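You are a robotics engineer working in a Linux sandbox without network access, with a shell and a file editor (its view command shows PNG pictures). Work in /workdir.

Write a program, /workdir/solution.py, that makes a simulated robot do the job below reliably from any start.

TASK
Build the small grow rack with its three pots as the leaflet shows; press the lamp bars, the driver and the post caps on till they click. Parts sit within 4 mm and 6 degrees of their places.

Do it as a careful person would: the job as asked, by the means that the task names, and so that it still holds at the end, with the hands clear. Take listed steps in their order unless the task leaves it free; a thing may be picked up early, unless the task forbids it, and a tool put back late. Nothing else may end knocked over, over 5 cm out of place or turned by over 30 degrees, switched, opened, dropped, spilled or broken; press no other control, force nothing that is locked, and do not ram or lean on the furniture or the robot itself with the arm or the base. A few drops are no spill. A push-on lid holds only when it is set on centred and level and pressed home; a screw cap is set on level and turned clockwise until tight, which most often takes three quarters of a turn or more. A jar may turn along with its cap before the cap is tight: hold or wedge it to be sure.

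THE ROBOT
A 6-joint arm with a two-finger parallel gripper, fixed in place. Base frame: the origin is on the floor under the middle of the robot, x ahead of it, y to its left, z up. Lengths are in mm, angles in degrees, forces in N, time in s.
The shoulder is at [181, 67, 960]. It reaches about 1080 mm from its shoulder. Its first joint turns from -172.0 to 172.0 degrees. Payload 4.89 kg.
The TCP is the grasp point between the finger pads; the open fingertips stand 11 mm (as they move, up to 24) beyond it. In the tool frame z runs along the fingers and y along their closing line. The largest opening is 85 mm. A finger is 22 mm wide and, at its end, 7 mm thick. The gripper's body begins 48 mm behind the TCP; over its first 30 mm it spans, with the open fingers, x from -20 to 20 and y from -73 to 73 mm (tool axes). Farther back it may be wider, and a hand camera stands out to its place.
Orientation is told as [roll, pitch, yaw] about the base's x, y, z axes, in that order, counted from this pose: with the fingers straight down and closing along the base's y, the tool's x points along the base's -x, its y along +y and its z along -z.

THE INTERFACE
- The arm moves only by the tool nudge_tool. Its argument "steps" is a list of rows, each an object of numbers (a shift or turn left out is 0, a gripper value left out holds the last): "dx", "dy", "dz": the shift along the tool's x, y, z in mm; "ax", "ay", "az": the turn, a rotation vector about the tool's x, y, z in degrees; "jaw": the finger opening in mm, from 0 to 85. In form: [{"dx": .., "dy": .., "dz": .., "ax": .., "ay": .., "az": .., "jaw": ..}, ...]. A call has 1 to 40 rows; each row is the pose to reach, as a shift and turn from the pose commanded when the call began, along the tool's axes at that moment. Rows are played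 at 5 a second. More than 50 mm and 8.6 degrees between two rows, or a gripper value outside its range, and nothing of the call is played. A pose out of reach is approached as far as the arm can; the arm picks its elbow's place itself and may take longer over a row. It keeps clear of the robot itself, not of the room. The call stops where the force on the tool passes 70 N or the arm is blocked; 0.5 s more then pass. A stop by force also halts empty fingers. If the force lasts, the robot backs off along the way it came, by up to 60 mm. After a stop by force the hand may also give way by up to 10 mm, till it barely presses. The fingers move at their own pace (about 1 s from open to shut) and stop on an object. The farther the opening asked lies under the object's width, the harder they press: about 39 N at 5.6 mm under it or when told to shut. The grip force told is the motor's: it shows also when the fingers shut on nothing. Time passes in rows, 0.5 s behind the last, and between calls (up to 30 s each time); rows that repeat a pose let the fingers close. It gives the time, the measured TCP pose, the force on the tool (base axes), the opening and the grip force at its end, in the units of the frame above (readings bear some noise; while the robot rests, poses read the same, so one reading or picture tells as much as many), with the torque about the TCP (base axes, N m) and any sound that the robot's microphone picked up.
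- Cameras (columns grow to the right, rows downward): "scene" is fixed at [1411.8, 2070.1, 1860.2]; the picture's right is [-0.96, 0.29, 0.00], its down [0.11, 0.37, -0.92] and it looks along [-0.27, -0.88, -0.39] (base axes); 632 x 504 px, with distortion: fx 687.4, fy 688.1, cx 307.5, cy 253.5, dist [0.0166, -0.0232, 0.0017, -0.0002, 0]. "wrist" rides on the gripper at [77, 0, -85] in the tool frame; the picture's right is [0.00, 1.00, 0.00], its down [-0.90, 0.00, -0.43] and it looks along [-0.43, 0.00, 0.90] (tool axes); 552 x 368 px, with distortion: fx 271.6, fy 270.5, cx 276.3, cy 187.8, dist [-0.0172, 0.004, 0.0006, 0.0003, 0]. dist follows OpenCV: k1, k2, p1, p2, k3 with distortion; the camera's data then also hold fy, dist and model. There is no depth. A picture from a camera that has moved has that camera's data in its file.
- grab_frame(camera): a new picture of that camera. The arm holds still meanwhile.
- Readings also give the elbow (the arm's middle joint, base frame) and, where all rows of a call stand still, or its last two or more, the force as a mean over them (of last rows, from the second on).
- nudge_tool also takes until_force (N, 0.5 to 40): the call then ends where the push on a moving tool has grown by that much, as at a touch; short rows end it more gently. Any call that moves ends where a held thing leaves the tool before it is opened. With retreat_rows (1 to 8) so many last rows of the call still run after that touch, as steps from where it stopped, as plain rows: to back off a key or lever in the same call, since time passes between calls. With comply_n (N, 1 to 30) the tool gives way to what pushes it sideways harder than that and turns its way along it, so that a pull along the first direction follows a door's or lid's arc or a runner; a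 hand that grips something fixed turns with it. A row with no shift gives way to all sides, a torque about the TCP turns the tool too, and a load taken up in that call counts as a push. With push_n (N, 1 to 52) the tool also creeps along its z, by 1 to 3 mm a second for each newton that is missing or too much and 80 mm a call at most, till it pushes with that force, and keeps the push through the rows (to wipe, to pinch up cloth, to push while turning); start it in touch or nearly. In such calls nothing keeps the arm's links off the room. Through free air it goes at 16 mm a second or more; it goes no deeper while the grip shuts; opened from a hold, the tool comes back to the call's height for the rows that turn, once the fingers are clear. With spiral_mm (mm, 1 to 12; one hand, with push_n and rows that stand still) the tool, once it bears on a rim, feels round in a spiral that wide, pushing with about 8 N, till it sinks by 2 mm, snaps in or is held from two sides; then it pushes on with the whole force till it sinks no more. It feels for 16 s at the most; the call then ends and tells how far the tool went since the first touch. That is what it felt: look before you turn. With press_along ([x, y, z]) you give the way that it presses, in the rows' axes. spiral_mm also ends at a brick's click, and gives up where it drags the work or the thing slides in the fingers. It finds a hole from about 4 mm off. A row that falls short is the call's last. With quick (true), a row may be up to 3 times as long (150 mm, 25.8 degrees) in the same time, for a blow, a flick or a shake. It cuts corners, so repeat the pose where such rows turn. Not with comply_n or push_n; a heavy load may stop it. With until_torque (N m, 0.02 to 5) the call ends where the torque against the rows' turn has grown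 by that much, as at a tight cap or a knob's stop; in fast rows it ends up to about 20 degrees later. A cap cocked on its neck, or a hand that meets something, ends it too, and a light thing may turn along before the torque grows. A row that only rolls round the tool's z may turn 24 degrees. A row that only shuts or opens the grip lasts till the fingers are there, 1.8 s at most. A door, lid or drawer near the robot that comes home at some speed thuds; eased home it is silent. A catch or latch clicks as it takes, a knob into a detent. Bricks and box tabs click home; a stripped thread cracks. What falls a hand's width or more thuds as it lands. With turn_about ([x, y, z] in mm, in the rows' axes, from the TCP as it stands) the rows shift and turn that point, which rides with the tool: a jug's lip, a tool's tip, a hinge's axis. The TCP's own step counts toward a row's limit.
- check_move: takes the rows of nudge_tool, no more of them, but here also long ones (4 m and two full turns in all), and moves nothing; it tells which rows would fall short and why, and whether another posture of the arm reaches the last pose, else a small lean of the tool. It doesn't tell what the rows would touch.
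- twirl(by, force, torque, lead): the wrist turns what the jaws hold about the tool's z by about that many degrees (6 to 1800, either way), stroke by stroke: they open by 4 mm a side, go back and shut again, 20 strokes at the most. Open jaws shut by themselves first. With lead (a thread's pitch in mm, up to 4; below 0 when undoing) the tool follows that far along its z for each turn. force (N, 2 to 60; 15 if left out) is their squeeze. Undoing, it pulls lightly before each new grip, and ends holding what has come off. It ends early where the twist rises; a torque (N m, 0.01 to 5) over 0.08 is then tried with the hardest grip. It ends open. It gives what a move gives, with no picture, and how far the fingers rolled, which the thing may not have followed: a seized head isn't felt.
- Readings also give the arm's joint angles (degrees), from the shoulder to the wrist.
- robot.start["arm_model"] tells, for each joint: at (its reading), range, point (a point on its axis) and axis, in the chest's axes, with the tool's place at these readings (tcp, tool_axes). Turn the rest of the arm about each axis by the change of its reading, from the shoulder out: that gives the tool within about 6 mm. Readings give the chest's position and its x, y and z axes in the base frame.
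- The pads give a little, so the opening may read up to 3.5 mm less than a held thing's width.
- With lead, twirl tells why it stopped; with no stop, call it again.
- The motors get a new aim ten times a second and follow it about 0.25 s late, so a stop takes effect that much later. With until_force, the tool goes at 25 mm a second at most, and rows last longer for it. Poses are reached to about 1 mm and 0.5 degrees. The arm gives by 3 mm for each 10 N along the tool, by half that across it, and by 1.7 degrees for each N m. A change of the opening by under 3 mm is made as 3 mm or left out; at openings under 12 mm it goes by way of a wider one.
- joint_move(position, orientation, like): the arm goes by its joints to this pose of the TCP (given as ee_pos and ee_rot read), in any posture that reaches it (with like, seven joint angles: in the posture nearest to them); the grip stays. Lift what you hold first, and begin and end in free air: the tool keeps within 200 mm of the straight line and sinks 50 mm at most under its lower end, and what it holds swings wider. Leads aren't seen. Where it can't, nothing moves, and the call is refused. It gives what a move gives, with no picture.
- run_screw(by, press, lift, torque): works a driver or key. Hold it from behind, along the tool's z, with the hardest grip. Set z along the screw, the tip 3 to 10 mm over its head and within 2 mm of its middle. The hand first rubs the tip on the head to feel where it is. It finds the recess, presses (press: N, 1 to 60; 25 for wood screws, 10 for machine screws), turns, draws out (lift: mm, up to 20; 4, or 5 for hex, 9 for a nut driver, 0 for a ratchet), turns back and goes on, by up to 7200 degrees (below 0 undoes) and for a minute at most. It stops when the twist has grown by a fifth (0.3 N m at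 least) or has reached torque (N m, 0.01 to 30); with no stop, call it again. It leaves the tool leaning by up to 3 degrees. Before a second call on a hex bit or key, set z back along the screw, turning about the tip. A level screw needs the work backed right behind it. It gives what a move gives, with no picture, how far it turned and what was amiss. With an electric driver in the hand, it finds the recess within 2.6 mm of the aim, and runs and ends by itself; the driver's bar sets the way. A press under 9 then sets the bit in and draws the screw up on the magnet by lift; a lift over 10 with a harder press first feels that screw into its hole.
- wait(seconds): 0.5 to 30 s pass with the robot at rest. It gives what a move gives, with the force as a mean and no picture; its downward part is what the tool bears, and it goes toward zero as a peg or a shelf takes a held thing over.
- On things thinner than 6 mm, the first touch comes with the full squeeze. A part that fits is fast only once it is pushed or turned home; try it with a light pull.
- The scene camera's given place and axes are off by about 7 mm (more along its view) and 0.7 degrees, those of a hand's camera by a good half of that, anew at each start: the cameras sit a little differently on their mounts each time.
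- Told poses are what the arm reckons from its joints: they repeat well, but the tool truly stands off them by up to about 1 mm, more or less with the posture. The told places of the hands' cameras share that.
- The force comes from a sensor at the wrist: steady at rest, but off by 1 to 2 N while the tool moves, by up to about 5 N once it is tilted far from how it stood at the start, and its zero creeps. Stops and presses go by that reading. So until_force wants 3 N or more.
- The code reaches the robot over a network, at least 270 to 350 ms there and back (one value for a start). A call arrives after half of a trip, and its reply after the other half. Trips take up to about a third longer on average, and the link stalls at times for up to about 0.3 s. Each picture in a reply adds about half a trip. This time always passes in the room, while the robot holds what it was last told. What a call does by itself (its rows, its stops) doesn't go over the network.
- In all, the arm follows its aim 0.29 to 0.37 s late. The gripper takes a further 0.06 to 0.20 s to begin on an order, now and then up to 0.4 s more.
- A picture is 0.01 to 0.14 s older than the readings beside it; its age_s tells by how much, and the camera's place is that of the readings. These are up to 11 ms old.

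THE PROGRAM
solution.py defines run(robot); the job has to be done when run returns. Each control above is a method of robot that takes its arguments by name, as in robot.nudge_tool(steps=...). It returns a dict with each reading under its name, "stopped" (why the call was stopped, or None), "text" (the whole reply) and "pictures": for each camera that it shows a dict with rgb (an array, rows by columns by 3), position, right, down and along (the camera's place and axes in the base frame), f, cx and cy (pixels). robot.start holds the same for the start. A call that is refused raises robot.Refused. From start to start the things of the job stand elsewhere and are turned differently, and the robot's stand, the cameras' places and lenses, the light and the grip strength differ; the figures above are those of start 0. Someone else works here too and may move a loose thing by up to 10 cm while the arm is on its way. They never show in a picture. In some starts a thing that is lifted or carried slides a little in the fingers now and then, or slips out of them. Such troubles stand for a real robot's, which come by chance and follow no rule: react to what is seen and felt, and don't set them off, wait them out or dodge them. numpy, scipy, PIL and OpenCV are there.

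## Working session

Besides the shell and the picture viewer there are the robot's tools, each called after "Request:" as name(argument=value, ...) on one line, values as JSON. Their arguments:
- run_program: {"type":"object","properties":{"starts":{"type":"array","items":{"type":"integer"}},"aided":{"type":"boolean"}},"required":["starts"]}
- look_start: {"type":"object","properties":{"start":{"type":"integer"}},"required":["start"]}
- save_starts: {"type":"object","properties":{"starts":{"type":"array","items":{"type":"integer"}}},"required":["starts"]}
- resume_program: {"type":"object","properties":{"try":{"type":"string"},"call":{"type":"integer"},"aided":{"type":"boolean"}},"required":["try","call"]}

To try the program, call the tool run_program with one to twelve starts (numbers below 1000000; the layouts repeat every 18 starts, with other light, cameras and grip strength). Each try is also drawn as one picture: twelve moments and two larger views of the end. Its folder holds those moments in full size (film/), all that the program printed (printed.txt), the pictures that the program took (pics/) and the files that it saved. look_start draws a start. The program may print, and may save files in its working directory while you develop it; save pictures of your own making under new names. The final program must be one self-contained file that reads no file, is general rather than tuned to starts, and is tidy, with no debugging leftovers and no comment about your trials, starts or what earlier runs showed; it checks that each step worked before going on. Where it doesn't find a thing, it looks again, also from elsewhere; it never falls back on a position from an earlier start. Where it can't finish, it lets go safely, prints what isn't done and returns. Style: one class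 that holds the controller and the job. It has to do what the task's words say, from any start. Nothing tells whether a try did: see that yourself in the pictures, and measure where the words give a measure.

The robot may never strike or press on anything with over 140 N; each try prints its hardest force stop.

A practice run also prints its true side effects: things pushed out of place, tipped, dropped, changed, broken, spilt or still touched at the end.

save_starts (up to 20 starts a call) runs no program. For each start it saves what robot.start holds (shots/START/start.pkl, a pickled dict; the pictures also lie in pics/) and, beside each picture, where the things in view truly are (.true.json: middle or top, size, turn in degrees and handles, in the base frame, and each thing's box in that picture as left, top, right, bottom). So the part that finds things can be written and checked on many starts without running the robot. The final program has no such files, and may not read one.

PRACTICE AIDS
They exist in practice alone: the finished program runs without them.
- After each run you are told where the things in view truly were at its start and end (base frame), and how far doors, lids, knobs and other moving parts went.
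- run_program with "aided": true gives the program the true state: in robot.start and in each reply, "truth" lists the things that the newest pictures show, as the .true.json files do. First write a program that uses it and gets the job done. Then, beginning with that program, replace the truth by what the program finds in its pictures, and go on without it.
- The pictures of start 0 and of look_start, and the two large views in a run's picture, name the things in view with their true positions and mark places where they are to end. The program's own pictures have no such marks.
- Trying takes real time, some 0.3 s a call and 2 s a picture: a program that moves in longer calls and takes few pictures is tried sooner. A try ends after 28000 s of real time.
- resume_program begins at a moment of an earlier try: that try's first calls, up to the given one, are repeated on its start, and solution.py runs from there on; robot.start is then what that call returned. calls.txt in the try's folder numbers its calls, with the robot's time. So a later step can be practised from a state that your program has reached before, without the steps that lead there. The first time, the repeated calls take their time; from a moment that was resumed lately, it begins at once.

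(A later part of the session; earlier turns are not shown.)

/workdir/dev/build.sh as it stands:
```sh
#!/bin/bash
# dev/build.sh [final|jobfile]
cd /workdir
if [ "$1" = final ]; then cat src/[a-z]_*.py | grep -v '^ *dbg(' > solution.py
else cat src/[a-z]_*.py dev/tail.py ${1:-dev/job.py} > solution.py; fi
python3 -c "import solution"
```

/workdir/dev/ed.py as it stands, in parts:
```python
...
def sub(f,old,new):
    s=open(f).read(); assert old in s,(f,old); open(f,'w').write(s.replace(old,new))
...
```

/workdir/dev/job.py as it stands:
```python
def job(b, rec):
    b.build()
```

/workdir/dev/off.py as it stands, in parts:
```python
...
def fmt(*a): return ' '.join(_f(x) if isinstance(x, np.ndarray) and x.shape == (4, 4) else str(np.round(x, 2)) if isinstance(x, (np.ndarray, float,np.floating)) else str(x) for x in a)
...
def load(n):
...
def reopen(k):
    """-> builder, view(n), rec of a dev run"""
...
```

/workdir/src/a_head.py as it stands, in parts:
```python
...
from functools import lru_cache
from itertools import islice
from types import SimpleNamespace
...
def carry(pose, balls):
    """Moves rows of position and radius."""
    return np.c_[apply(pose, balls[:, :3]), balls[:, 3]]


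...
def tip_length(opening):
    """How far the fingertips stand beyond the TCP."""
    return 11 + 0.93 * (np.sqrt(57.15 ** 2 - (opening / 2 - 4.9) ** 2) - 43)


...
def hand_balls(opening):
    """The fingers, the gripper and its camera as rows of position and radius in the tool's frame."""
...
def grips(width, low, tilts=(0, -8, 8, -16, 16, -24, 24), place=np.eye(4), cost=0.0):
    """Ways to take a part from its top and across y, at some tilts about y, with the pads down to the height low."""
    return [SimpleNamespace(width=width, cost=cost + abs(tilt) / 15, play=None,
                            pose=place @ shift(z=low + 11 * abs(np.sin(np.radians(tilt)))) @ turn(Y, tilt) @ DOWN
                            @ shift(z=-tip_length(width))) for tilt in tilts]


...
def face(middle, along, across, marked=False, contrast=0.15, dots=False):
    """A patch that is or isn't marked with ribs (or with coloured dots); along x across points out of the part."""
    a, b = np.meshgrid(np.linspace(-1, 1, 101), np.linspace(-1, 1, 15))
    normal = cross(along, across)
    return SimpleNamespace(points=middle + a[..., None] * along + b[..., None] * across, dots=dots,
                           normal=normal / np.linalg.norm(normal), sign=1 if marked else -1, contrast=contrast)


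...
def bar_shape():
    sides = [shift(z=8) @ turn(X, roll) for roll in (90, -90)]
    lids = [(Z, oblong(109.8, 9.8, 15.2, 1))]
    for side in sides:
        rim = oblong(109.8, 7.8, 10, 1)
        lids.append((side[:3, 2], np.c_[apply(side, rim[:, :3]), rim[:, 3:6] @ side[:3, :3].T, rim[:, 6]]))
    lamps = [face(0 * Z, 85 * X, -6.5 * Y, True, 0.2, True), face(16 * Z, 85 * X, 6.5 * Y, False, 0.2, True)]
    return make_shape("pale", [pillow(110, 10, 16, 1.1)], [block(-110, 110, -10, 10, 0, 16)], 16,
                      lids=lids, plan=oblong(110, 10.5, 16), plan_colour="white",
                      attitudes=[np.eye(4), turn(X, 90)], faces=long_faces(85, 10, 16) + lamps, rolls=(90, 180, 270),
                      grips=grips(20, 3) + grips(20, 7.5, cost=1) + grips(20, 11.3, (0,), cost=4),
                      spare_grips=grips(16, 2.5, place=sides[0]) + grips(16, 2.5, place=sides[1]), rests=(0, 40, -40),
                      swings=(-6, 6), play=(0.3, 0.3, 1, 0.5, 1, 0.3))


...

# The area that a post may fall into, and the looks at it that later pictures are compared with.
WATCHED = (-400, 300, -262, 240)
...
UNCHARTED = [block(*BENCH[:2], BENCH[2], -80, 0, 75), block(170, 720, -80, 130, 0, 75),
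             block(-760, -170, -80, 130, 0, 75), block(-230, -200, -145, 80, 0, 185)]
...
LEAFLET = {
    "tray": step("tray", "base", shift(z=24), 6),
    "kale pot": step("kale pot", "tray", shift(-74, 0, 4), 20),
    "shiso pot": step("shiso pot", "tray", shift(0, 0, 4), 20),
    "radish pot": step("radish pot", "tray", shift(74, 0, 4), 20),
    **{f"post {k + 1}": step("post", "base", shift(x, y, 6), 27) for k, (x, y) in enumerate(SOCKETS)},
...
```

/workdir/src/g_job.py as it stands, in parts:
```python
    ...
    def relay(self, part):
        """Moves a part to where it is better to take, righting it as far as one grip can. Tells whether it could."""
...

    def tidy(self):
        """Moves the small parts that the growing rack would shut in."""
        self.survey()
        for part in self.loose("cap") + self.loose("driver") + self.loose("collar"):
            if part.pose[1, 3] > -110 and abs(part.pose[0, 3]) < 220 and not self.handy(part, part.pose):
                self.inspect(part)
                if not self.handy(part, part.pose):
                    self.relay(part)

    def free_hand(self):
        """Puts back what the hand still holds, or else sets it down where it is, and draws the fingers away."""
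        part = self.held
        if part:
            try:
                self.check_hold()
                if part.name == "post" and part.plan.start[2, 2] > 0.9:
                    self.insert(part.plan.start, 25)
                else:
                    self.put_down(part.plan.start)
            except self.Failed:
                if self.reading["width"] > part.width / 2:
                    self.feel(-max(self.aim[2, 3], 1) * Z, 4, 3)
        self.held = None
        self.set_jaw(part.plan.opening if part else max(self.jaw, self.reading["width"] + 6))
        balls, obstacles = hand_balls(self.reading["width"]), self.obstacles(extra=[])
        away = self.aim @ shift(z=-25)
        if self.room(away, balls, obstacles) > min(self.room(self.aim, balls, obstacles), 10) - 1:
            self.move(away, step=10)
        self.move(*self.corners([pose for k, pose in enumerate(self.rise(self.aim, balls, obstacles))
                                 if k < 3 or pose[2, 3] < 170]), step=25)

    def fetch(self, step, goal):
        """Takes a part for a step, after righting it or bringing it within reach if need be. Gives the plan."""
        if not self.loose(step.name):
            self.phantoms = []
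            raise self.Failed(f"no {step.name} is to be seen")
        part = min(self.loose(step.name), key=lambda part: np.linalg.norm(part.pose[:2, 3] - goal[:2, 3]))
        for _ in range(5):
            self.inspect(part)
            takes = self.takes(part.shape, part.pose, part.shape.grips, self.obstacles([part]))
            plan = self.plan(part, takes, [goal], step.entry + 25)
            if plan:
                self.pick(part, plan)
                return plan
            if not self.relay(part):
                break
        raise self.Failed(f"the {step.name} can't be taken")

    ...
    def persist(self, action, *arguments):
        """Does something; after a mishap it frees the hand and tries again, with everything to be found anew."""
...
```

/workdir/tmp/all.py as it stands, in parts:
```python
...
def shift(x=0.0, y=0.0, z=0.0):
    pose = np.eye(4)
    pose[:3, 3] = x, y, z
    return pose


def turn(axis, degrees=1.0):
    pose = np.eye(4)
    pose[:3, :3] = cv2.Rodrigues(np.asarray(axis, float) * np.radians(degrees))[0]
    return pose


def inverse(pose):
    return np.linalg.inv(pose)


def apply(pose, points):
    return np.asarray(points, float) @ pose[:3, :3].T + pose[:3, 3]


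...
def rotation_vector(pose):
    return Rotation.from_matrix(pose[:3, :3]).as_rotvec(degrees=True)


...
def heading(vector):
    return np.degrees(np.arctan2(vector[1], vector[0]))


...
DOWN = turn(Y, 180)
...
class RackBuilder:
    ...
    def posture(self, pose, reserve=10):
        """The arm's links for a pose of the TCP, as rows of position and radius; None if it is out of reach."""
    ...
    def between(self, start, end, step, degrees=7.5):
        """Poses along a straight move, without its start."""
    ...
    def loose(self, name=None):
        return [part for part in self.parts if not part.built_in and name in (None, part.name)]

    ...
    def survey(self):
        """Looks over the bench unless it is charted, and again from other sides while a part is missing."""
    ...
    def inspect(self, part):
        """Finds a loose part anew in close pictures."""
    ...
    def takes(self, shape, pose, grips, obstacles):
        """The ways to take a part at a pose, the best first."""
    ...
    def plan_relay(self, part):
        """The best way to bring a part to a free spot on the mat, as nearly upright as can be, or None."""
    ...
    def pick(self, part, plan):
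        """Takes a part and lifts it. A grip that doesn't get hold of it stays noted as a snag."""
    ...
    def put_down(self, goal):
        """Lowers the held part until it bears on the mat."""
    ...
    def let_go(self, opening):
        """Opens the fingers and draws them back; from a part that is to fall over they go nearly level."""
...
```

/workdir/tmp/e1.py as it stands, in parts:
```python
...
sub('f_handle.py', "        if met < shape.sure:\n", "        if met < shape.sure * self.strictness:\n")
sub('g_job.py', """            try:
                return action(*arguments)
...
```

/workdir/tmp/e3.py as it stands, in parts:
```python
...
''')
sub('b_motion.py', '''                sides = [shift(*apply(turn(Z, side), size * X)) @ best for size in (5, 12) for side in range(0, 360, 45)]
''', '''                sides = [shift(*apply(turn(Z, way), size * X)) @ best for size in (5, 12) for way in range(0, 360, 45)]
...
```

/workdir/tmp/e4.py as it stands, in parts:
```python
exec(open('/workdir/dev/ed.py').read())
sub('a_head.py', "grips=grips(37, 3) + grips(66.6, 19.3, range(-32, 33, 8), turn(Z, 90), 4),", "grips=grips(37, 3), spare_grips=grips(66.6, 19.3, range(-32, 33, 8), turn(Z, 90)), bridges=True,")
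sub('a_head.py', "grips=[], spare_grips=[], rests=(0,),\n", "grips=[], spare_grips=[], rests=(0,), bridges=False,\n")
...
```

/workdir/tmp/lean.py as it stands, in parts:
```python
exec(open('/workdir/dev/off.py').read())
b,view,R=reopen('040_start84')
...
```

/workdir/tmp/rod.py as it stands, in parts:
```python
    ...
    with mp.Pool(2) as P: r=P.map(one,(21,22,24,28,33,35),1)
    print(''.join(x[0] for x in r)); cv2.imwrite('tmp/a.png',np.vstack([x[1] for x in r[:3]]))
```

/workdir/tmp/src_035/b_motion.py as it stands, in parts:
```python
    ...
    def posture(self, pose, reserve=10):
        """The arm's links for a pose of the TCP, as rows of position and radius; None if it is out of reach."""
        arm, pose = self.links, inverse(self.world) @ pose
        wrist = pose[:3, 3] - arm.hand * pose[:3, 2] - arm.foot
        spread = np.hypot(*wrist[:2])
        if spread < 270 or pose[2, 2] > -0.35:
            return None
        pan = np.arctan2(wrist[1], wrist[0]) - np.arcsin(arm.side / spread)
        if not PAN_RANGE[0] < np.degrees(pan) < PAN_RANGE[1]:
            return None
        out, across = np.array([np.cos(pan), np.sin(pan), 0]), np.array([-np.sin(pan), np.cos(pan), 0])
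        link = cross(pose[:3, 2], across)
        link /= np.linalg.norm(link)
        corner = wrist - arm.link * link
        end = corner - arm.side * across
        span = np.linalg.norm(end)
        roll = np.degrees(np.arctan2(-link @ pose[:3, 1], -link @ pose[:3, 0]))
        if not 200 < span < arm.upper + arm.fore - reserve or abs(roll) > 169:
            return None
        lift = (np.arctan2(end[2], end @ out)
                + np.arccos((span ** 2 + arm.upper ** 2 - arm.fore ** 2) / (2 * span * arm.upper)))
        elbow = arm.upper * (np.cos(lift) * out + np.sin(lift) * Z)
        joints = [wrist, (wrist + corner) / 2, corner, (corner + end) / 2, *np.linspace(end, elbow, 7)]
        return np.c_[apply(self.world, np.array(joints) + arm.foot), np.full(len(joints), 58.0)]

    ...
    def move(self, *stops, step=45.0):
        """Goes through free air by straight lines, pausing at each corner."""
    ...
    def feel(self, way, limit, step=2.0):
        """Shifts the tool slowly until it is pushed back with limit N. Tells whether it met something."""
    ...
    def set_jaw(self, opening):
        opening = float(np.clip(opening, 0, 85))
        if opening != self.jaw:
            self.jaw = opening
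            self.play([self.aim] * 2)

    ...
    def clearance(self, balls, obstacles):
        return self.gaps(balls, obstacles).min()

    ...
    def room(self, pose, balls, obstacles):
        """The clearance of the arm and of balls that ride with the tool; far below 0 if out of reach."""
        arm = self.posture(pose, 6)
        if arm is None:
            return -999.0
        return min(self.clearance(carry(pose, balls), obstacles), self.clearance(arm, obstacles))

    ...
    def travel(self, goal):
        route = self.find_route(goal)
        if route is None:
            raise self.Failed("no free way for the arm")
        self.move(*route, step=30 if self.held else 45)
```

```bash
cd /workdir; grep -n -B9 -A14 "fell short" runs/042_start17/log.txt | cut -c1-330; echo; grep -n "TROUBLE\|INSPECT bar\|left the" runs/042_start13/log.txt | tail -12 | cut -c1-200; grep "^parts" runs/042_start13/log.txt | tail -1 | sed 's/.*frame/frame/'
```

```text
372-GRIP shiso pot [-0.29  0.03  0.28] [ 0.03 -0.32 -0.02] [0.89 0.85 0.75 0.44 0.14 0.11]
373-  #259 t678.2 n30  [290.5 -135.6 65.6|0.1 -54.7 90.2] w 51.5 g 39.1 F [ 0.5 -0.8  0. ]
374-  #260 pic
375-GRIP shiso pot [-0.34  0.14  0.25] [ 0.04 -0.46  0.06] [ 0.53  0.48  0.11  0.05  0.03 -0.03]
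376-  #261 t680.4 n3  [290.6 -135.6 47.9|0.1 -54.7 90.2] w 51.5 g 38.9 F [ 0.1 -1.3 -0.2]
377-  #262 t682.4 n14 {'until_force': 4} [290.6 -135.5 45.0|0.1 -54.7 90.2] w 51.5 g 38.9 F [ 0.1 -0.7 -0.2] out of reach, approached as far as the arm can: row 5 (row 5: the arm would meet the robot's body; short by 4.0 mm and 0.0 degrees)
378-PUT shiso pot [290.0 -130.0 0.0|0.0 0.0 90.0] [290.3 -129.8 9.0|0.1 -0.2 90.2]
379-  #263 t684.2 n2  [290.6 -135.5 45.0|0.1 -54.7 90.2] w 68.0 g 0.1 F [-0.1 -0.8  0.4]
380-  #264 t686.9 n9  [290.1 -187.8 81.7|0.1 -54.6 90.2] w 68.0 g 0.1 F [ 0.2 -0.6 -0.1]
381:TROUBLE the arm fell short of a pose
382-  #265 t688.5 n2  [290.0 -187.7 81.7|0.1 -54.7 90.2] w 74.2 g 0.1 F [ 0.5 -0.6 -0.2]
383-  #266 t690.3 n4  [290.2 -207.8 95.8|0.1 -54.7 90.2] w 74.2 g 0.1 F [ 0.4 -0.6 -0.1]
384-  #267 t692.2 n4  [289.7 -207.8 168.5|0.1 -54.7 90.2] w 74.2 g 0.0 F [ 0.3 -0.8  0.1]
385-TROUBLE no place to look from
386-  #268 t697.1 n2  [289.8 -207.7 168.4|0.1 -54.7 90.2] w 79.9 g 0.1 F [ 0.1 -0.6  0.1]
387-  #269 t698.7 n4  [290.4 -225.4 181.1|0.1 -54.7 90.2] w 79.9 g 0.0 F [ 0.  -0.3 -0.2] out of reach, approached as far as the arm can: row 3 (row 3: the arm would meet the robot's body; short by 3.0 mm and 0.0 degrees)
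388-  #270 t700.1 n2  [289.9 -225.7 205.1|0.2 -54.6 90.2] w 79.9 g 0.0 F [ 0.6 -1.   0.1]
389-TROUBLE no place to look from
390-  #271 t704.8 n2  [290.0 -225.6 205.2|0.1 -54.6 90.2] w 85.3 g 0.0 F [ 0.2 -1.1 -0.2]
391-  #272 t706.6 n4  [289.9 -245.5 219.2|0.1 -54.7 90.2] w 85.3 g 0.0 F [ 0.4 -0.6 -0.2]
392-  #273 t708.0 n2  [289.9 -245.3 243.7|0.2 -54.6 90.2] w 85.3 g 0.0 F [ 0.5 -0.8  0.3]
393-TROUBLE no place to look from
394-  #274 t712.5 n4  [290.3 -266.4 258.5|0.1 -54.7 90.2] w 85.3 g 0.1 F [ 0.2 -0.9  0. ]
395-  #275 t713.9 n2  [290.3 -266.3 282.0|0.1 -54.6 90.2] w 85.3 g 0.1 F [ 0.1 -0.5 -0.3]

780:  #542 t1396.0 n29  [181.4 -142.7 85.4|35.5 11.7 71.3] w 0.0 g 26.6 F [-1.  -0.  -1.3] stopped in row 20: the held thing left the tool; the commanded pose is now the measured one
781:TROUBLE stopped in row 20: the held thing left the tool
811:INSPECT bar [135.6 -144.7 0.1|0.0 0.0 64.1]
812:TROUBLE the bar can't be taken
840:INSPECT bar [135.6 -144.7 -0.1|0.0 0.0 64.1]
841:TROUBLE the bar can't be taken
869:INSPECT bar [135.6 -144.4 -0.4|0.0 0.0 64.1]
870:TROUBLE the bar can't be taken
898:INSPECT bar [135.6 -144.7 0.1|0.0 0.0 64.1]
899:TROUBLE the bar can't be taken
927:INSPECT bar [135.7 -144.6 0.1|-0.0 0.0 64.1]
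928:TROUBLE the bar can't be taken
frame [0.6 -0.4 144.8|-0.0 -0.0 0.0] bar [0.5 35.6 163.8|-0.0 -0.0 0.0] bar [135.5 -145.3 1.0|-0.1 0.2 64.1] driver [195.8 56.2 29.5|127.7 89.1 128.8] cap [-190.8 -214.8 -0.1|-0.3 3.1 -0.2] cap [254.3 -222.7 0.8|-2.3 -1.9 0.3] cap [156.9 -152.6 0.3|1.6 1.5 0.5] cap [-175.6 -40.4 -0.2|-0.1 0.1 -0.0]
```

```bash
cd /workdir; cat src/d_setup.py
```

```text
    # ---------------------------------------------------------------- finding the rack, calibrating the camera

    def view_pose(self, target, distance, azimuth, slant):
        """The tool's pose from which the camera looks at a point, heading azimuth and slant off straight down."""
        own_slant = angle(self.mount[:3, 2], Z)
        pose = turn(Z, azimuth) @ turn(Y, own_slant - slant) @ DOWN
        return shift(*(target - apply(pose @ self.mount, distance * Z))) @ pose

    def look_at(self, target, distance, azimuth, slant):
        """A list of one picture of a point, as nearly as asked as the arm and the room allow, or an empty list."""
        obstacles, balls = self.obstacles(), np.vstack([hand_balls(self.reading["width"]), hand_balls(85)])
        options = [(abs(a) * (slant + 4) / 1000 + abs(s) / 10 + abs(d) / 40, distance + d, azimuth + a, slant + s)
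                   for a in range(-180, 180, 15) for s in (0, -10, 10, 20, 30) for d in (0, 30, 60, 100, 150, -70)]
        poses = (self.view_pose(np.array(target, float), *option) for _, *option in sorted(options) if option[0] > 140)
        poses = (pose for pose in poses if self.posture(pose) is not None and self.room(pose, balls, obstacles) >= 20
                 and self.in_sight(target, (pose @ self.mount)[:3, 3]))
        for pose in islice(poses, 8):
            route = self.find_route(pose)
            if route is not None:
                self.move(*route)
                self.set_jaw(85)
                return [self.snap()]
        return []

    def look(self, looks):
        """Pictures for some looks, each of point, distance, heading and slant."""
        views = [view for look in looks for view in self.look_at(*look)]
        if not views:
            raise self.Failed("no place to look from")
        return views

    def in_sight(self, target, eye):
        """Whether nothing stands between the camera and the surroundings of a point."""
        points = target + box(-6, 6, -6, 6, 0, 0)[::2] + 20 * (eye - target) / np.linalg.norm(eye - target)
        near = [part for part in self.parts if np.linalg.norm(apply(part.pose, part.shape.middle) - target) < 25]
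        return not self.hidden(points, eye, self.obstacles(near, [])).any()

    def balance_colours(self, views):
        """Scales the colours so that the mat has its usual one."""
        pixels = np.concatenate([view.raw[view.free > 0] for view in views])
        hue, saturation, value = cv2.cvtColor(np.maximum(pixels[None], 0), cv2.COLOR_RGB2HSV)[0].T
        on_mat = (abs(hue - 215) < 17) & (abs(saturation - 0.4) < 0.2) & (value > 75)
        if on_mat.sum() > 2000:
            self.gain = MAT_COLOUR / np.median(pixels[on_mat], 0)
        for view in views:
            self.develop(view)

    def from_above(self, view, image, area, z, cell):
        """An image of a view laid onto the level plane at z, rows along y, and where that is valid."""
        x, y = np.meshgrid(np.arange(area[0], area[1], cell), np.arange(area[2], area[3], cell))
        pixels = self.project(view, np.dstack([x, y, np.full_like(x, z, float)]))
        return self.sample(image, pixels), self.sample(view.free, pixels) > 0.9

    def spot_base(self, views):
        """The rough pose of the base shelf: a white oblong of its size with the mat round it."""
        area, cell = (-1100, 1100, -1100, 1100), 4
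        white, mat = (np.max([np.multiply(*self.from_above(view, self.colour(view, name), area,
                                                           USUAL_MAT_HEIGHT + 24, cell)) for view in views], 0)
                      for name in ("white", "mat"))
        white = cv2.morphologyEx((white > 0.5).astype(np.uint8), cv2.MORPH_OPEN,
                                 cv2.getStructuringElement(cv2.MORPH_ELLIPSE, (13, 13)))
        for contour in cv2.findContours(white, cv2.RETR_EXTERNAL, cv2.CHAIN_APPROX_SIMPLE)[0]:
            middle, sides, yaw = cv2.minAreaRect(contour)
            round_it = cv2.circle(np.zeros_like(white), tuple(map(int, middle)), 190 // cell, 1, 10)
            if (abs(np.sort(sides) * cell / [118, 245] - 1).max() < 0.25 and mat[round_it > 0].mean() > 0.3
                    and cv2.contourArea(contour) > 0.75 * np.prod(sides)):
                pose = (shift(*(np.array(middle) * cell + area[::2]), USUAL_MAT_HEIGHT)
                        @ turn(Z, yaw + 90 * (sides[1] > sides[0])))
                return pose if pose[:2, 1] @ pose[:2, 3] > 0 else pose @ turn(Z, 180)
        return None

    def find_base(self):
        """Looks about in front of the robot until the base shelf is seen."""
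        views, first = [], heading(self.tool[:3, 3])
        for slant, offsets in ((47, (-10, 10, 30)), (55, (50, 20, -10, -40)), (38, (-60, -30, 0, 30, 60, 90))):
            ahead = shift(480, 0, USUAL_MAT_HEIGHT + 295) @ turn(Y, angle(self.mount[:3, 2], Z) - slant) @ DOWN
            for offset in offsets:
                if self.posture(turn(Z, first + offset) @ ahead) is not None:
                    with suppress(self.Failed):
                        self.move(turn(Z, first + offset) @ ahead)
                views.append(self.snap())
            self.balance_colours(views)
            pose = self.spot_base(views)
            if pose is not None:
                pose, met = self.fit(views, SHAPES["base"], pose, (15, 15, 15, 0.01, 0.01, 4), (14, 10, 6, 4, 3))
                if met > 0.3:
                    return pose
        raise self.Failed("the base shelf is nowhere to be seen")

    def fit_mount(self, views, height_spread):
        """Fits the camera's mount and the base shelf's pose together; the rack's frame follows the latter."""
        def model(numbers, view):
            return shift(*numbers[:3]) @ turn(Z, numbers[3]), view.pose @ shift(*numbers[4:7]) @ turn(numbers[7:])

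        numbers, met = self.adjust(views, SHAPES["base"], model, (10, 10, height_spread, 3, 5, 5, 5, 0.6, 0.6, 0.6),
                                   (12, 8, 5, 3, 3, 2))
        self.world = inverse(shift(*numbers[:3]) @ turn(Z, numbers[3])) @ self.world
        self.mount_error = self.mount_error @ shift(*numbers[4:7]) @ turn(numbers[7:])
        for view in views:
            self.develop(view)
        return met

    def calibrate(self):
        """Sets up the rack's frame and the camera from views all round the base shelf and a touch on it."""
        self.world, self.mount_error = np.eye(4), np.eye(4)
        self.world = inverse(self.find_base())
        views = self.look((24 * Z, *side) for side in (
            (260, 90, 25), (250, 180, 22), (200, 120, 10), (200, 60, 40), (250, 0, 22), (190, 90, 25)))
        self.fit_mount(views, 10)
        self.set_jaw(0)
        above = self.view_pose(np.zeros(3), 100, 90, angle(self.mount[:3, 2], Z))
        above[:3, 3] = 0, 0, 24 + tip_length(0) + 12
        self.travel(above)
        if not self.feel(-22 * Z, 4, 0.6):
            raise self.Failed("the base shelf isn't where it was seen")
        error = self.tool[2, 3] - tip_length(0) - 24
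        self.move(shift(z=60) @ self.aim)
        self.world = shift(z=-error) @ self.world
        self.finger_margin = 7
        for view in views:
            self.develop(view)
        if self.fit_mount(views, 0.2) < 0.5:
            raise self.Failed("the camera can't be calibrated on the base shelf")
```

```bash
cd /workdir; cat > dev/job_body.py <<'E'
def job(b, rec):
    rng = np.random.default_rng(1); out = []
    robot = rec.r; start = b.tool
    while len(out) < 900:
        a = rng.uniform(-110, 20); r = rng.uniform(330, 650)
        p = b.links.foot * [1, 1, 0] + [r * np.cos(np.radians(a)), r * np.sin(np.radians(a)), rng.uniform(750, 1000)]
        lean = apply(turn(Z, rng.uniform(0, 360)), X) * rng.uniform(0, 62)
        pose = shift(*p) @ turn(lean) @ turn(Z, rng.uniform(0, 360)) @ DOWN
        arm = b.posture(pose)
        if arm is None or np.hypot(*(arm[0, :2] - b.links.foot[:2])) > 430: continue
        up = shift(z=1020 - p[2]) @ pose
        poses = b.between(start, up, 400, 60) + [pose]
        steps = [inverse(start) @ q for q in poses]
        rows = [dict(zip(("dx", "dy", "dz", "ax", "ay", "az"), map(float, (*s[:3, 3], *rotation_vector(s))))) for s in steps]
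        try: t = robot.check_move(steps=rows)['text']
        except robot.Refused as e: t = 'REFUSED ' + str(e)
        out.append((pose, arm, len(rows), t))
    _pk.dump((b.links, out), open('body.pkl', 'wb'))
E
dev/build.sh dev/job_body.py
```

```text
(no output)
```

Request:
run_program(starts=[17])

```text
start 17: the program ran to its end; ended at 308 s after 900 calls; force stops 0; side effects: none; picture: runs/043_start17/film.png
truly, at the start (base frame, mm): drip tray middle [344.0, -646.0, 758.0], turned 141.0 degrees; kale pot middle [470.0, -599.0, 780.0], turned 22.0 degrees; shiso pot middle [334.0, -407.0, 780.0], turned -140.0 degrees; radish pot middle [417.0, -509.0, 780.0], turned -132.0 degrees; chrome post middle [711.0, -96.0, 835.0], turned -135.0 degrees; tapered collar middle [376.0, -359.0, 758.0], turned -135.0 degrees; chrome post middle [757.0, -142.0, 835.0], turned -135.0 degrees; tapered collar middle [419.0, -402.0, 758.0], turned -135.0 degrees; chrome post middle [803.0, -188.0, 835.0], turned -135.0 degrees; tapered collar middle [291.0, -489.0, 758.0], turned 77.0 degrees; chrome post middle [848.0, -234.0, 835.0], turned -135.0 degrees; tapered collar middle [503.0, -487.0, 758.0], turned -135.0 degrees; lamp frame middle [859.0, -60.0, 760.0], turned -45.0 degrees; lamp bar middle [559.0, -248.0, 763.0], turned -135.0 degrees; lamp bar middle [448.0, -202.0, 748.0], turned -136.0 degrees; clip-on driver middle [568.0, -561.0, 762.0], turned 19.0 degrees
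truly, at the end (base frame, mm): drip tray middle [344.0, -646.0, 758.0], turned 141.0 degrees; kale pot middle [470.0, -599.0, 780.0], turned 22.0 degrees; shiso pot middle [334.0, -407.0, 780.0], turned -140.0 degrees; radish pot middle [417.0, -509.0, 780.0], turned -132.0 degrees; chrome post middle [711.0, -96.0, 835.0], turned -135.0 degrees; tapered collar middle [376.0, -359.0, 758.0], turned -135.0 degrees; chrome post middle [757.0, -142.0, 835.0], turned -135.0 degrees; tapered collar middle [419.0, -402.0, 758.0], turned -135.0 degrees; chrome post middle [803.0, -188.0, 835.0], turned -135.0 degrees; tapered collar middle [291.0, -489.0, 758.0], turned 77.0 degrees; chrome post middle [848.0, -234.0, 835.0], turned -135.0 degrees; tapered collar middle [503.0, -487.0, 758.0], turned -135.0 degrees; lamp frame middle [859.0, -60.0, 760.0], turned -45.0 degrees; lamp bar middle [559.0, -248.0, 763.0], turned -135.0 degrees; lamp bar middle [448.0, -202.0, 748.0], turned -136.0 degrees; clip-on driver middle [568.0, -561.0, 762.0], turned 19.0 degrees
```

```bash
cd /workdir; cat > tmp/body.py <<'E'
exec(open('/workdir/dev/off.py').read())
import collections
L,out=pickle.load(open('runs/043_start17/body.pkl','rb')); print(L)
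c=collections.Counter(re.sub(r'[-\d.]+','#',t)[:150] for *_,t in out)
for k,v in c.most_common(8): print(v,repr(k))
import matplotlib; matplotlib.use('Agg'); import matplotlib.pyplot as plt
fig,ax=plt.subplots(2,3,figsize=(13,8))
for pose,arm,n,t in out:
    bad="robot's body" in t; last=f'row {n}' in t
    col='r' if bad and last else 'y' if bad else 'm' if 'short' in t and 'no row' not in t.lower() and last else 'g'
    for j,k in enumerate((0,2,4)):
        p=arm[k,:3]
        ax[0,j].plot(p[0],p[1],col+'.',ms=6 if col!='g' else 2); ax[1,j].plot(np.hypot(*(p-L.foot)[:2]),p[2],col+'.',ms=6 if col!='g' else 2)
plt.tight_layout(); plt.savefig('tmp/a.png',dpi=70)
E
python3 tmp/body.py
```

```text
namespace(foot=array([ 5.97e+01, -1.00e-01,  9.60e+02]), upper=np.float64(425.03219141152294), fore=np.float64(392.02012463313656), side=np.float64(133.957698130592), link=np.float64(99.94318883207038), hand=np.float64(242.06894696407232))
787 'every row is in reach'
76 'would fall short: row #, # (row #: joint # at its end (# is at the shoulder); short by # mm and # degrees; another posture of the arm reaches the last'
27 'would fall short: row #, #, # (row #: joint # at its end (# is at the shoulder); short by # mm and # degrees; another posture of the arm reaches the l'
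7 "would fall short: row # (row #: the arm would meet the robot's body; short by # mm and # degrees; no clear posture reaches the last pose from here; it"
2 'would fall short: row #, #, #, # (row #: joint # at its end (# is at the shoulder); short by # mm and # degrees; another posture of the arm reaches th'
1 "would fall short: row # (row #: the arm would meet the robot's body; short by # mm and # degrees; another posture of the arm reaches the last pose)"Traceback (most recent call last):
  File "/workdir/tmp/body.py", line 6, in <module>
    import matplotlib; matplotlib.use('Agg'); import matplotlib.pyplot as plt
    ^^^^^^^^^^^^^^^^^
ModuleNotFoundError: No module named 'matplotlib'
```

```bash
cd /workdir; cat > tmp/body.py <<'E'
exec(open('/workdir/dev/off.py').read())
import collections
np.set_printoptions(suppress=True,precision=0)
L,out=pickle.load(open('runs/043_start17/body.pkl','rb'))
for pose,arm,n,t in out:
    if "robot's body" in t: print(arm[0,:3],arm[2,:3],arm[4,:3],np.hypot(*(arm[0,:3]-L.foot)[:2]).round(),np.hypot(*(arm[4,:3]-L.foot)[:2]).round(),n,re.findall(r'row \d+|by [\d.]+ mm',t))
ok=[(np.hypot(*(arm[4,:3]-L.foot)[:2]),arm[4,2],np.hypot(*(arm[2,:3]-L.foot)[:2]),np.hypot(*(arm[0,:3]-L.foot)[:2])) for pose,arm,n,t in out if t.startswith('every')]
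ok.sort(); print(np.array(ok[:14]))
print(collections.Counter(re.search(r'joint \d',t)[0] for *_,t in out if 'at its end' in t))
j=[t for *_,t in out if 'at its end' in t]; print(j[0],j[5])
E
python3 tmp/body.py
```

```text
[ 115. -302.  933.] [ 133. -237.  860.] [   4. -201.  860.] 307.0 208.0 2 ['row 2', 'row 2', 'by 11.0 mm']
[ 295. -289.  892.] [ 275. -228.  815.] [ 148. -270.  815.] 372.0 284.0 3 ['row 3', 'row 3', 'by 27.0 mm']
[ 235. -277.  936.] [ 227. -222.  852.] [  95. -241.  852.] 328.0 244.0 5 ['row 5', 'row 5', 'by 13.0 mm']
[ 335. -192.  917.] [ 300. -134.  843.] [ 186. -204.  843.] 336.0 240.0 5 ['row 5', 'row 5', 'by 19.0 mm']
[ 406. -240.  993.] [ 350. -165.  959.] [ 242. -245.  959.] 422.0 306.0 3 ['row 3', 'row 3', 'by 141.0 mm']
[442. -52. 939.] [354.  -5. 948.] [ 291. -123.  948.] 385.0 262.0 4 ['row 4', 'row 4', 'by 208.0 mm']
[ 308. -247.  878.] [ 286. -193.  797.] [ 162. -245.  797.] 350.0 265.0 4 ['row 4', 'row 4', 'by 67.0 mm']
[ 168. -302.  883.] [ 176. -206.  857.] [  43. -194.  857.] 320.0 195.0 3 ['row 3', 'row 3', 'by 13.0 mm']
[[ 142. 1211.  195.  274.]
 [ 147. 1186.  199.  281.]
 [ 150. 1145.  201.  275.]
 [ 150. 1141.  201.  282.]
 [ 152. 1180.  203.  285.]
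 [ 152. 1100.  203.  277.]
 [ 156. 1119.  206.  287.]
 [ 156. 1147.  206.  289.]
 [ 163. 1165.  211.  288.]
 [ 163. 1108.  211.  295.]
 [ 164. 1195.  211.  295.]
 [ 167. 1131.  214.  297.]
 [ 170. 1130.  217.  292.]
 [ 171. 1113.  217.  301.]]
Counter({'joint 6': 105})
would fall short: row 4, 5 (row 4: joint 6 at its end (1 is at the shoulder); short by 2.0 mm and 26.0 degrees; another posture of the arm reaches the last pose) would fall short: row 4, 5, 6 (row 4: joint 6 at its end (1 is at the shoulder); short by 26.0 mm and 100.0 degrees; another posture of the arm reaches the last pose)
```

```bash
cd /workdir; cat >> tmp/body.py <<'E'
print('---')
rows=[]
for pose,arm,n,t in out:
    if 'joint 6' in t or re.search(r'by (141|208)',t): continue
    bad="robot's body" in t
    e=arm[4,:3]-L.foot
    if e[2]<0: rows.append((np.hypot(*e[:2]),e[2],np.hypot(*arm[4,:2]),heading(arm[4]),bad))
rows.sort(); print(np.array(rows[:26]))
E
python3 tmp/body.py | sed -n '/---/,$p'; grep -h "out of reach" runs/0[34]*/log.txt | sed 's/.*(row [0-9]*: //; s/;.*//' | sort | uniq -c; python3 - <<'E'
import pickle,numpy as np
for n in range(0,18,3):
    s=pickle.load(open(f'/workdir/shots/{n}/start.pkl','rb')); print(n, s['chest position'], np.round(s['arm_model']['point'][0]))
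E
```

```text
---
[[ 186.  -79.  217.  -52.    0.]
 [ 190.  -72.  250.   -0.    0.]
 [ 195. -103.  199.  -78.    1.]
 [ 199.  -21.  255.  -17.    0.]
 [ 202.  -52.  230.  -55.    0.]
 [ 203.  -11.  252.  -31.    0.]
 [ 204.  -17.  215.  -72.    0.]
 [ 206.  -37.  212.  -77.    0.]
 [ 207.  -19.  262.  -21.    0.]
 [ 208. -100.  201.  -89.    1.]
 [ 211.  -17.  271.   -5.    0.]
 [ 212.  -18.  228.  -66.    0.]
 [ 216.  -28.  256.  -43.    0.]
 [ 218.  -46.  239.  -62.    0.]
 [ 219.  -83.  278.   -5.    0.]
 [ 219.  -28.  265.  -36.    0.]
 [ 219.  -25.  225.  -77.    0.]
 [ 225.  -30.  284.   -4.    0.]
 [ 227.   -1.  222.  -87.    0.]
 [ 231.   -7.  288.  -15.    0.]
 [ 233.  -81.  285.  -27.    0.]
 [ 236.  -25.  263.  -56.    0.]
 [ 238.  -59.  272.  -49.    0.]
 [ 239.  -94.  277.  -45.    0.]
 [ 239.  -92.  295.  -18.    0.]
 [ 240. -117.  276.  -48.    1.]]
      4 the arm would meet the robot's body
0 [-0.1, 0.2, 960.0] [60.  0.  0.]
3 [-0.1, -0.1, 959.9] [60.  0.  0.]
6 [0.0, 0.1, 960.0] [60.  0.  0.]
9 [0.1, 0.1, 960.1] [60.  0.  0.]
12 [-0.2, 0.0, 959.9] [60.  0.  0.]
15 [-0.0, -0.1, 960.1] [60.  0.  0.]
```

```bash
cd /workdir; export OMP_NUM_THREADS=1 OPENBLAS_NUM_THREADS=1; cat > tmp/e.py <<'E'
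exec(open('/workdir/dev/ed.py').read())
sub('b_motion.py','''        if spread < 270 or pose''','''        if spread < 260 + reserve or pose''')
sub('b_motion.py','''        if not 200 < span < arm.upper + arm.fore - reserve or abs(roll) > 169:
''','''        near_stand = end[2] < reserve - 70 and end @ out < 320 + reserve
        if near_stand or not 200 < span < arm.upper + arm.fore - reserve or abs(roll) > 172 - 0.3 * reserve:
''')
sub('g_job.py','''        if self.room(away, balls, obstacles) > min(self.room(self.aim, balls, obstacles), 10) - 1:
''','''        if self.room(away, balls, obstacles) > np.clip(self.room(self.aim, balls, obstacles) - 1, -30, 9):
''')
sub('g_job.py','''                                 if k < 3 or pose[2, 3] < 170]), step=25)
''','''                                 if k < 3 or pose[2, 3] < 170]), step=25)
        if self.posture(self.aim, 6) is None:
            self.move(shift(0, -150, 330) @ turn(Z, 90) @ DOWN)
''')
sub('a_head.py','''    lamps = [face(0 * Z''','''    off_centre = [grip for x in (-35, 35, -70, 70, -98, 98)
                  for width, place in ((20, np.eye(4)), (16, sides[0]), (16, sides[1]))
                  for grip in grips(width, 3, (0, -16, 16), shift(x) @ place, 4 + abs(x) / 25)]
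    lamps = [face(0 * Z''')
sub('a_head.py','''                      spare_grips=grips(16, 2.5, place=sides[0]) + grips(16, 2.5, place=sides[1]), rests=(0, 40, -40),
                      swings=(-6, 6),''','''                      spare_grips=grips(16, 2.5, place=sides[0]) + grips(16, 2.5, place=sides[1]) + off_centre,
                      rests=(0, 40, -40), swings=(-6, 6),''')
sub('g_job.py','''    def tidy(self):''','''    def shove(self, part):
        """Pushes a bar along its length with the shut fingers until an end stands free. Tells whether it could."""
        obstacles, length = self.obstacles([part]), part.shape.size
        for yaw, y, twist in product((0, 180), (0, 6, -6), (0, 180)):
            frame = shift(*apply(part.pose, part.shape.middle)) @ turn(Z, heading(part.pose[:3, 0]) + yaw)
            start, end = (frame @ shift(x - length / 2, y, tip_length(0) + 1) @ turn(Z, twist) @ DOWN for x in (-18, 25))
            ahead = carry(frame, np.array([(length / 2 + x, 0, 2, 7) for x in (10, 20, 30)]))
            if min(self.clearance(ahead, obstacles), *(self.room(at, hand_balls(0), obstacles) for at in (start, end))) > 0:
                self.set_jaw(0)
                self.travel(shift(z=30) @ start)
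                if self.feel(-30 * Z, 6):
                    raise self.Failed(f"the fingers met something beside the {part.name}")
                self.feel((end - start)[:3, 3], 6)
                part.pose = shift(*(self.aim - start)[:3, 3] - 7 * frame[:3, 0]) @ part.pose
                self.move(shift(z=30) @ self.aim, step=10)
                return True
        return False

    def tidy(self):''')
sub('g_job.py','''            if not self.relay(part):
                break''','''            if not (self.relay(part) or part.name == "bar" and self.strictness < 0.9 and self.shove(part)):
                break''')
sub('a_head.py','import islice','import islice, product')
E
python3 tmp/e.py; cat > dev/job_bars.py <<'E'
def job(b, rec):
    """lays one bar against the other, then builds tray-less test: just fetches both bars and lays them down"""
    b.persist(b.calibrate); b.survey()
    a, c = sorted(b.loose('bar'), key=lambda p: -p.pose[1, 3])
    b.inspect(c); b.inspect(a)
    plan = b.plan(a, b.takes(a.shape, a.pose, a.shape.grips, b.obstacles([a])), [a.pose], 30)
    b.pick(a, plan)
    rng = np.random.default_rng(int(rec.start['pictures']['wrist']['rgb'].sum()))
    goal = shift(c.pose[0, 3] - plan.end[0, 3] + rng.uniform(-6, 6), c.pose[1, 3] - plan.end[1, 3] + 21.5, 15) @ plan.end
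    b.move(goal @ inverse(a.grip), step=8); b.held = None; b.set_jaw(30); b.move(shift(z=80) @ b.aim); b.uncharted = UNCHARTED
    def one():
        b.survey()
        plan = b.fetch(LEAFLET['bar 1'], shift(0, 0, 24)); part = b.held
        b.put_down(plan.end); b.let_go(plan.release)
        print('done', part.pose[:3, 3].round())
    try: b.persist(one)
    except b.Failed as e: print('FAILED', e)
E
dev/build.sh dev/job_bars.py
```

```text
(no output)
```

Request:
run_program(starts=[16,13])

```text
start 16: the program ran to its end; ended at 700 s after 248 calls; force stops 0; side effects: none; picture: runs/044_start16/film.png
truly, at the start (base frame, mm): drip tray middle [307.0, -642.0, 757.0], turned -162.0 degrees; kale pot middle [480.0, -542.0, 780.0], turned -136.0 degrees; shiso pot middle [318.0, -410.0, 780.0], turned -135.0 degrees; radish pot middle [382.0, -474.0, 780.0], turned -132.0 degrees; chrome post middle [675.0, -60.0, 835.0], turned -135.0 degrees; tapered collar middle [222.0, -402.0, 758.0], turned -111.0 degrees; chrome post middle [721.0, -106.0, 835.0], turned -135.0 degrees; tapered collar middle [364.0, -330.0, 758.0], turned -3.0 degrees; chrome post middle [767.0, -152.0, 835.0], turned -135.0 degrees; tapered collar middle [426.0, -409.0, 758.0], turned -135.0 degrees; chrome post middle [813.0, -198.0, 835.0], turned -135.0 degrees; tapered collar middle [468.0, -451.0, 758.0], turned -135.0 degrees; lamp frame middle [916.0, -37.0, 760.0], turned -42.0 degrees; lamp bar middle [523.0, -212.0, 763.0], turned -135.0 degrees; lamp bar middle [484.0, -173.0, 763.0], turned -135.0 degrees; clip-on driver middle [537.0, -499.0, 762.0], turned 132.0 degrees
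truly, at the end (base frame, mm): drip tray middle [307.0, -642.0, 757.0], turned -162.0 degrees; kale pot middle [480.0, -542.0, 780.0], turned -136.0 degrees; shiso pot middle [318.0, -410.0, 780.0], turned -135.0 degrees; radish pot middle [382.0, -474.0, 780.0], turned -132.0 degrees; chrome post middle [675.0, -60.0, 835.0], turned -135.0 degrees; tapered collar middle [222.0, -402.0, 758.0], turned -111.0 degrees; chrome post middle [721.0, -106.0, 835.0], turned -135.0 degrees; tapered collar middle [364.0, -330.0, 758.0], turned -3.0 degrees; chrome post middle [767.0, -152.0, 835.0], turned -135.0 degrees; tapered collar middle [426.0, -409.0, 758.0], turned -135.0 degrees; chrome post middle [813.0, -198.0, 835.0], turned -135.0 degrees; tapered collar middle [468.0, -451.0, 758.0], turned -135.0 degrees; lamp frame middle [916.0, -37.0, 760.0], turned -42.0 degrees; lamp bar middle [616.0, -304.0, 780.0], turned 45.0 degrees; lamp bar middle [484.0, -173.0, 763.0], turned -135.0 degrees; post cap middle [417.0, -325.0, 756.0], turned -135.0 degrees
Trying again: the bar can't be taken.
Trying again: the bar can't be taken.
Trying again: the bar can't be taken.
done [-1.  0. 23.]

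start 13: the program ran to its end; ended at 628 s after 210 calls; force stops 0; side effects: none; picture: runs/044_start13/film.png
truly, at the start (base frame, mm): drip tray middle [346.0, -580.0, 758.0], turned -45.0 degrees; kale pot middle [481.0, -573.0, 780.0], turned -138.0 degrees; shiso pot middle [354.0, -445.0, 780.0], turned -135.0 degrees; radish pot middle [417.0, -509.0, 780.0], turned -132.0 degrees; chrome post middle [711.0, -95.0, 835.0], turned -135.0 degrees; tapered collar middle [365.0, -342.0, 758.0], turned -124.0 degrees; chrome post middle [757.0, -141.0, 835.0], turned -135.0 degrees; tapered collar middle [465.0, -370.0, 758.0], turned -34.0 degrees; chrome post middle [803.0, -187.0, 835.0], turned -135.0 degrees; tapered collar middle [461.0, -444.0, 758.0], turned -135.0 degrees; chrome post middle [849.0, -233.0, 835.0], turned -135.0 degrees; tapered collar middle [503.0, -486.0, 758.0], turned -135.0 degrees; lamp frame middle [909.0, -52.0, 760.0], turned 148.0 degrees; lamp bar middle [559.0, -247.0, 763.0], turned -135.0 degrees; lamp bar middle [520.0, -209.0, 763.0], turned -135.0 degrees; clip-on driver middle [552.0, -537.0, 762.0], turned -45.0 degrees
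truly, at the end (base frame, mm): drip tray middle [346.0, -580.0, 758.0], turned -45.0 degrees; kale pot middle [481.0, -573.0, 780.0], turned -138.0 degrees; shiso pot middle [354.0, -445.0, 780.0], turned -135.0 degrees; radish pot middle [417.0, -509.0, 780.0], turned -132.0 degrees; chrome post middle [711.0, -95.0, 835.0], turned -135.0 degrees; tapered collar middle [365.0, -342.0, 758.0], turned -124.0 degrees; chrome post middle [757.0, -141.0, 835.0], turned -135.0 degrees; tapered collar middle [465.0, -370.0, 758.0], turned -34.0 degrees; chrome post middle [803.0, -187.0, 835.0], turned -135.0 degrees; tapered collar middle [461.0, -444.0, 758.0], turned -135.0 degrees; chrome post middle [849.0, -233.0, 835.0], turned -135.0 degrees; tapered collar middle [503.0, -486.0, 758.0], turned -135.0 degrees; lamp frame middle [909.0, -52.0, 760.0], turned 148.0 degrees; lamp bar middle [511.0, -247.0, 763.0], turned -136.0 degrees; lamp bar middle [519.0, -208.0, 763.0], turned -135.0 degrees; clip-on driver middle [552.0, -537.0, 762.0], turned -45.0 degrees
Trying again: the bar can't be taken.
Trying again: the bar can't be taken.
Trying again: the bar can't be taken.
Trying again: the bar can't be taken.
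Trying again: the bar can't be taken.
Trying again: the bar can't be taken.
FAILED the bar can't be taken
```

```bash
cd /workdir; for s in 16 13; do grep -n "TROUBLE\|PLAN\|INSPECT\|GRIP\|PUT\|until_force" runs/044_start$s/log.txt | tail -n +6 | cut -c1-190; echo; done
```

```text
74:GRIP bar [ 0.01  0.43 -0.8 ] [0.13 0.07 0.  ] [1.   0.96 0.88 0.88 0.88]
110:INSPECT bar [-0.9 -163.4 7.0|-0.0 -0.0 -0.2]
111:TROUBLE the bar can't be taken
145:INSPECT bar [-0.8 -163.3 6.5|-0.0 0.0 -0.2]
146:TROUBLE the bar can't be taken
180:INSPECT bar [-1.0 -163.5 6.6|-0.0 0.0 -0.2]
183:  #119 t310.5 n16 {'until_force': 6} [127.7 -157.6 39.3|0.1 0.1 179.6] w 0.0 g 23.2 F [0.2 0.1 0.5]
184:  #120 t315.9 n22 {'until_force': 6} [84.3 -156.9 39.9|0.1 0.1 179.6] w 0.0 g 23.4 F [ 1.2 -0.2  0.5]
195:INSPECT bar [-36.6 -163.8 6.9|-0.0 0.0 0.0]
198:  #131 t348.7 n16 {'until_force': 6} [-164.4 -164.0 39.8|-0.0 0.1 -179.8] w 0.0 g 26.1 F [0.4 0.5 0.3]
199:  #132 t354.1 n22 {'until_force': 6} [-121.6 -164.0 39.9|-0.0 0.1 -179.8] w 0.0 g 26.0 F [-0.3  0.3 -0.6]
210:INSPECT bar [-0.3 -163.4 6.9|-0.0 -0.0 0.2]
213:  #143 t386.3 n16 {'until_force': 6} [127.7 -157.4 39.9|0.2 -0.0 -180.0] w 0.0 g 26.5 F [0.4 0.2 0.3]
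214:  #144 t391.7 n22 {'until_force': 6} [84.2 -157.1 40.4|0.2 -0.0 -180.0] w 0.0 g 26.3 F [1.1 0.4 0.1]
225:INSPECT bar [-36.6 -163.5 6.5|-0.0 0.0 0.4]
228:  #155 t424.2 n16 {'until_force': 6} [-164.6 -163.8 39.6|-0.0 0.3 -179.5] w 0.0 g 25.3 F [0.5 0.4 0.4]
229:  #156 t429.6 n22 {'until_force': 6} [-121.2 -163.8 39.5|-0.0 0.3 -179.5] w 0.0 g 23.5 F [-0.1  0.3 -0.2]
240:INSPECT bar [0.3 -163.0 6.6|-0.0 -0.0 0.5]
243:  #167 t462.2 n16 {'until_force': 6} [128.1 -156.2 39.0|0.3 -0.0 -179.7] w 0.0 g 26.5 F [0.1 0.5 0.4]
244:  #168 t467.6 n22 {'until_force': 6} [85.4 -156.4 39.7|0.3 -0.0 -179.7] w 0.0 g 26.2 F [ 0.9 -0.1 -0. ]
246:TROUBLE the bar can't be taken
282:INSPECT bar [-35.4 -163.4 6.6|-0.0 -0.0 0.6]
285:  #194 t552.5 n16 {'until_force': 6} [-163.2 -165.0 39.3|0.1 -0.0 -179.3] w 0.0 g 26.1 F [ 0.2  0.9 -0.1]
286:  #195 t557.9 n22 {'until_force': 6} [-119.8 -164.3 39.3|0.1 -0.0 -179.4] w 0.0 g 22.8 F [-0.4  0.3 -0.2]
297:INSPECT bar [1.6 -163.3 6.8|-0.0 -0.0 0.5]
300:  #206 t590.6 n16 {'until_force': 6} [-126.7 -158.5 39.9|-0.0 -0.1 -179.6] w 0.0 g 26.8 F [ 0.7  1.3 -0.3]
301:  #207 t596.0 n22 {'until_force': 6} [-83.5 -157.5 39.9|-0.0 -0.1 -179.6] w 0.0 g 26.1 F [-0.1  0.7 -0.2]
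312:INSPECT bar [37.9 -163.4 6.8|-0.0 -0.0 -0.0]
313:PLAN 14.54 [91.4 0.0 29.1|180.0 16.0 180.0] [37.9 -163.4 6.8|-0.0 -0.0 -0.0] [-280.0 -40.0 0.0|0.0 0.0 90.0] 36 36
318:  #219 t628.8 n6 {'until_force': 6} [129.4 -163.4 35.9|0.1 -16.2 0.1] w 36.4 g 0.0 F [ 0.8  1.2 -0.1]
322:GRIP bar [ 0.05  0.51 -0.32] [ 0.12  0.7  -0.06] [0.98 0.94 0.86 0.8  0.66]
325:GRIP bar [ 0.05  0.46 -0.39] [ 0.12  0.76 -0.08] [1.   0.96 0.88 0.83 0.77]
327:  #226 t646.8 n14 {'until_force': 4} [-279.7 51.3 31.6|0.3 -16.8 89.9] w 20.0 g 32.8 F [1.  1.  0.8] stopped in row 12: FORCE; 
328:PUT bar [-280.0 -40.0 0.0|0.0 0.0 90.0] [-280.3 -39.8 0.6|0.1 -0.0 90.0]
340:INSPECT bar [-279.7 -39.7 0.1|-0.0 -0.0 89.8]
341:PLAN 1.51 [-0.0 0.0 31.4|180.0 0.0 180.0] [-279.7 -39.7 0.1|-0.0 -0.0 89.8] [0.0 0.0 24.0|0.0 0.0 180.0] 36 36
346:  #239 t679.3 n5 {'until_force': 6} [-279.7 -39.2 31.9|0.0 0.1 90.1] w 36.4 g 0.1 F [ 0.8  0.8 -0. ]
350:GRIP bar [-0.    0.36 -0.96] [ 0.11 -0.04 -0.08] [1.   0.96 0.88 0.88 0.88]
353:GRIP bar [-0.09  0.5   0.46] [ 0.16 -0.63  0.01] [0.88 0.83 0.77 0.77 0.77]
355:  #246 t696.3 n14 {'until_force': 4} [-1.2 0.7 55.5|-0.0 0.2 -180.0] w 20.0 g 33.1 F [ 0.6  1.5 -0.7] stopped in row 12: FORCE; 
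356:PUT bar [0.0 0.0 24.0|0.0 0.0 180.0] [-0.7 0.2 23.2|-0.2 -0.4 180.0]

74:GRIP bar [ 0.01  0.43 -0.79] [0.12 0.11 0.16] [0.99 0.95 0.87 0.87 0.62]
110:INSPECT bar [-2.7 -163.6 7.1|-0.0 0.0 0.1]
111:TROUBLE the bar can't be taken
145:INSPECT bar [-2.7 -163.6 7.1|-0.0 0.0 0.1]
146:TROUBLE the bar can't be taken
180:INSPECT bar [-2.7 -163.4 6.5|-0.0 0.0 0.1]
183:  #119 t324.7 n16 {'until_force': 6} [-131.1 -157.6 39.5|0.2 -0.1 -180.0] w 0.0 g 25.9 F [ 0.2 -0.5  0.5]
184:  #120 t330.1 n22 {'until_force': 6} [-87.7 -157.2 39.6|0.2 -0.1 -180.0] w 0.0 g 25.9 F [ 0.1 -0.4  0. ]
195:INSPECT bar [33.0 -164.2 7.0|-0.0 0.0 -0.5]
196:TROUBLE the bar can't be taken
230:INSPECT bar [33.0 -164.2 7.1|-0.0 -0.0 -0.5]
231:TROUBLE the bar can't be taken
265:INSPECT bar [33.1 -164.1 6.9|0.0 -0.0 179.5]
266:TROUBLE the bar can't be taken
300:INSPECT bar [33.1 -164.1 6.9|0.0 -0.0 179.5]
301:TROUBLE the bar can't be taken
335:INSPECT bar [33.1 -164.2 7.2|0.0 -0.0 179.5]
336:TROUBLE the bar can't be taken
```

```bash
cd /workdir; export OMP_NUM_THREADS=1 OPENBLAS_NUM_THREADS=1; cat > tmp/r4.py <<'E'
exec(open('/workdir/dev/off.py').read())
for k,dxs in (('042_start13',(0,)),('042_start16',(0,35,-35))):
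    b,view,R=reopen(k); n=max(R['views']); view(n); b.strictness=0.94
    part=max(b.loose('bar'),key=lambda p:p.pose[1,3]); p0=part.pose.copy()
    print([fmt(p.pose) for p in b.loose('bar')])
    for dx in dxs:
        part.pose=shift(dx)@p0; t=time.time()
        p=b.plan_relay(part); print(k,dx,p and fmt(p.total,p.grip.pose,p.end),time.time()-t)
E
python3 tmp/r4.py
```

```text
['[135.7 -144.6 0.1|-0.0 0.0 64.1]']
042_start13 0 8.09 [-35.0 0.0 26.9|180.0 0.0 180.0] [260.0 -70.0 0.0|0.0 0.0 90.0] 2.023973226547241
['[0.3 -189.0 7.3|0.7 0.0 0.3]', '[0.2 -166.7 6.7|-0.0 0.0 -0.1]']
042_start16 0 None 0.07402253150939941
042_start16 35 11.28 [-98.0 0.0 26.9|180.0 0.0 180.0] [230.0 -100.0 0.0|0.0 0.0 90.0] 2.328171730041504
042_start16 -35 None 0.08289957046508789
```

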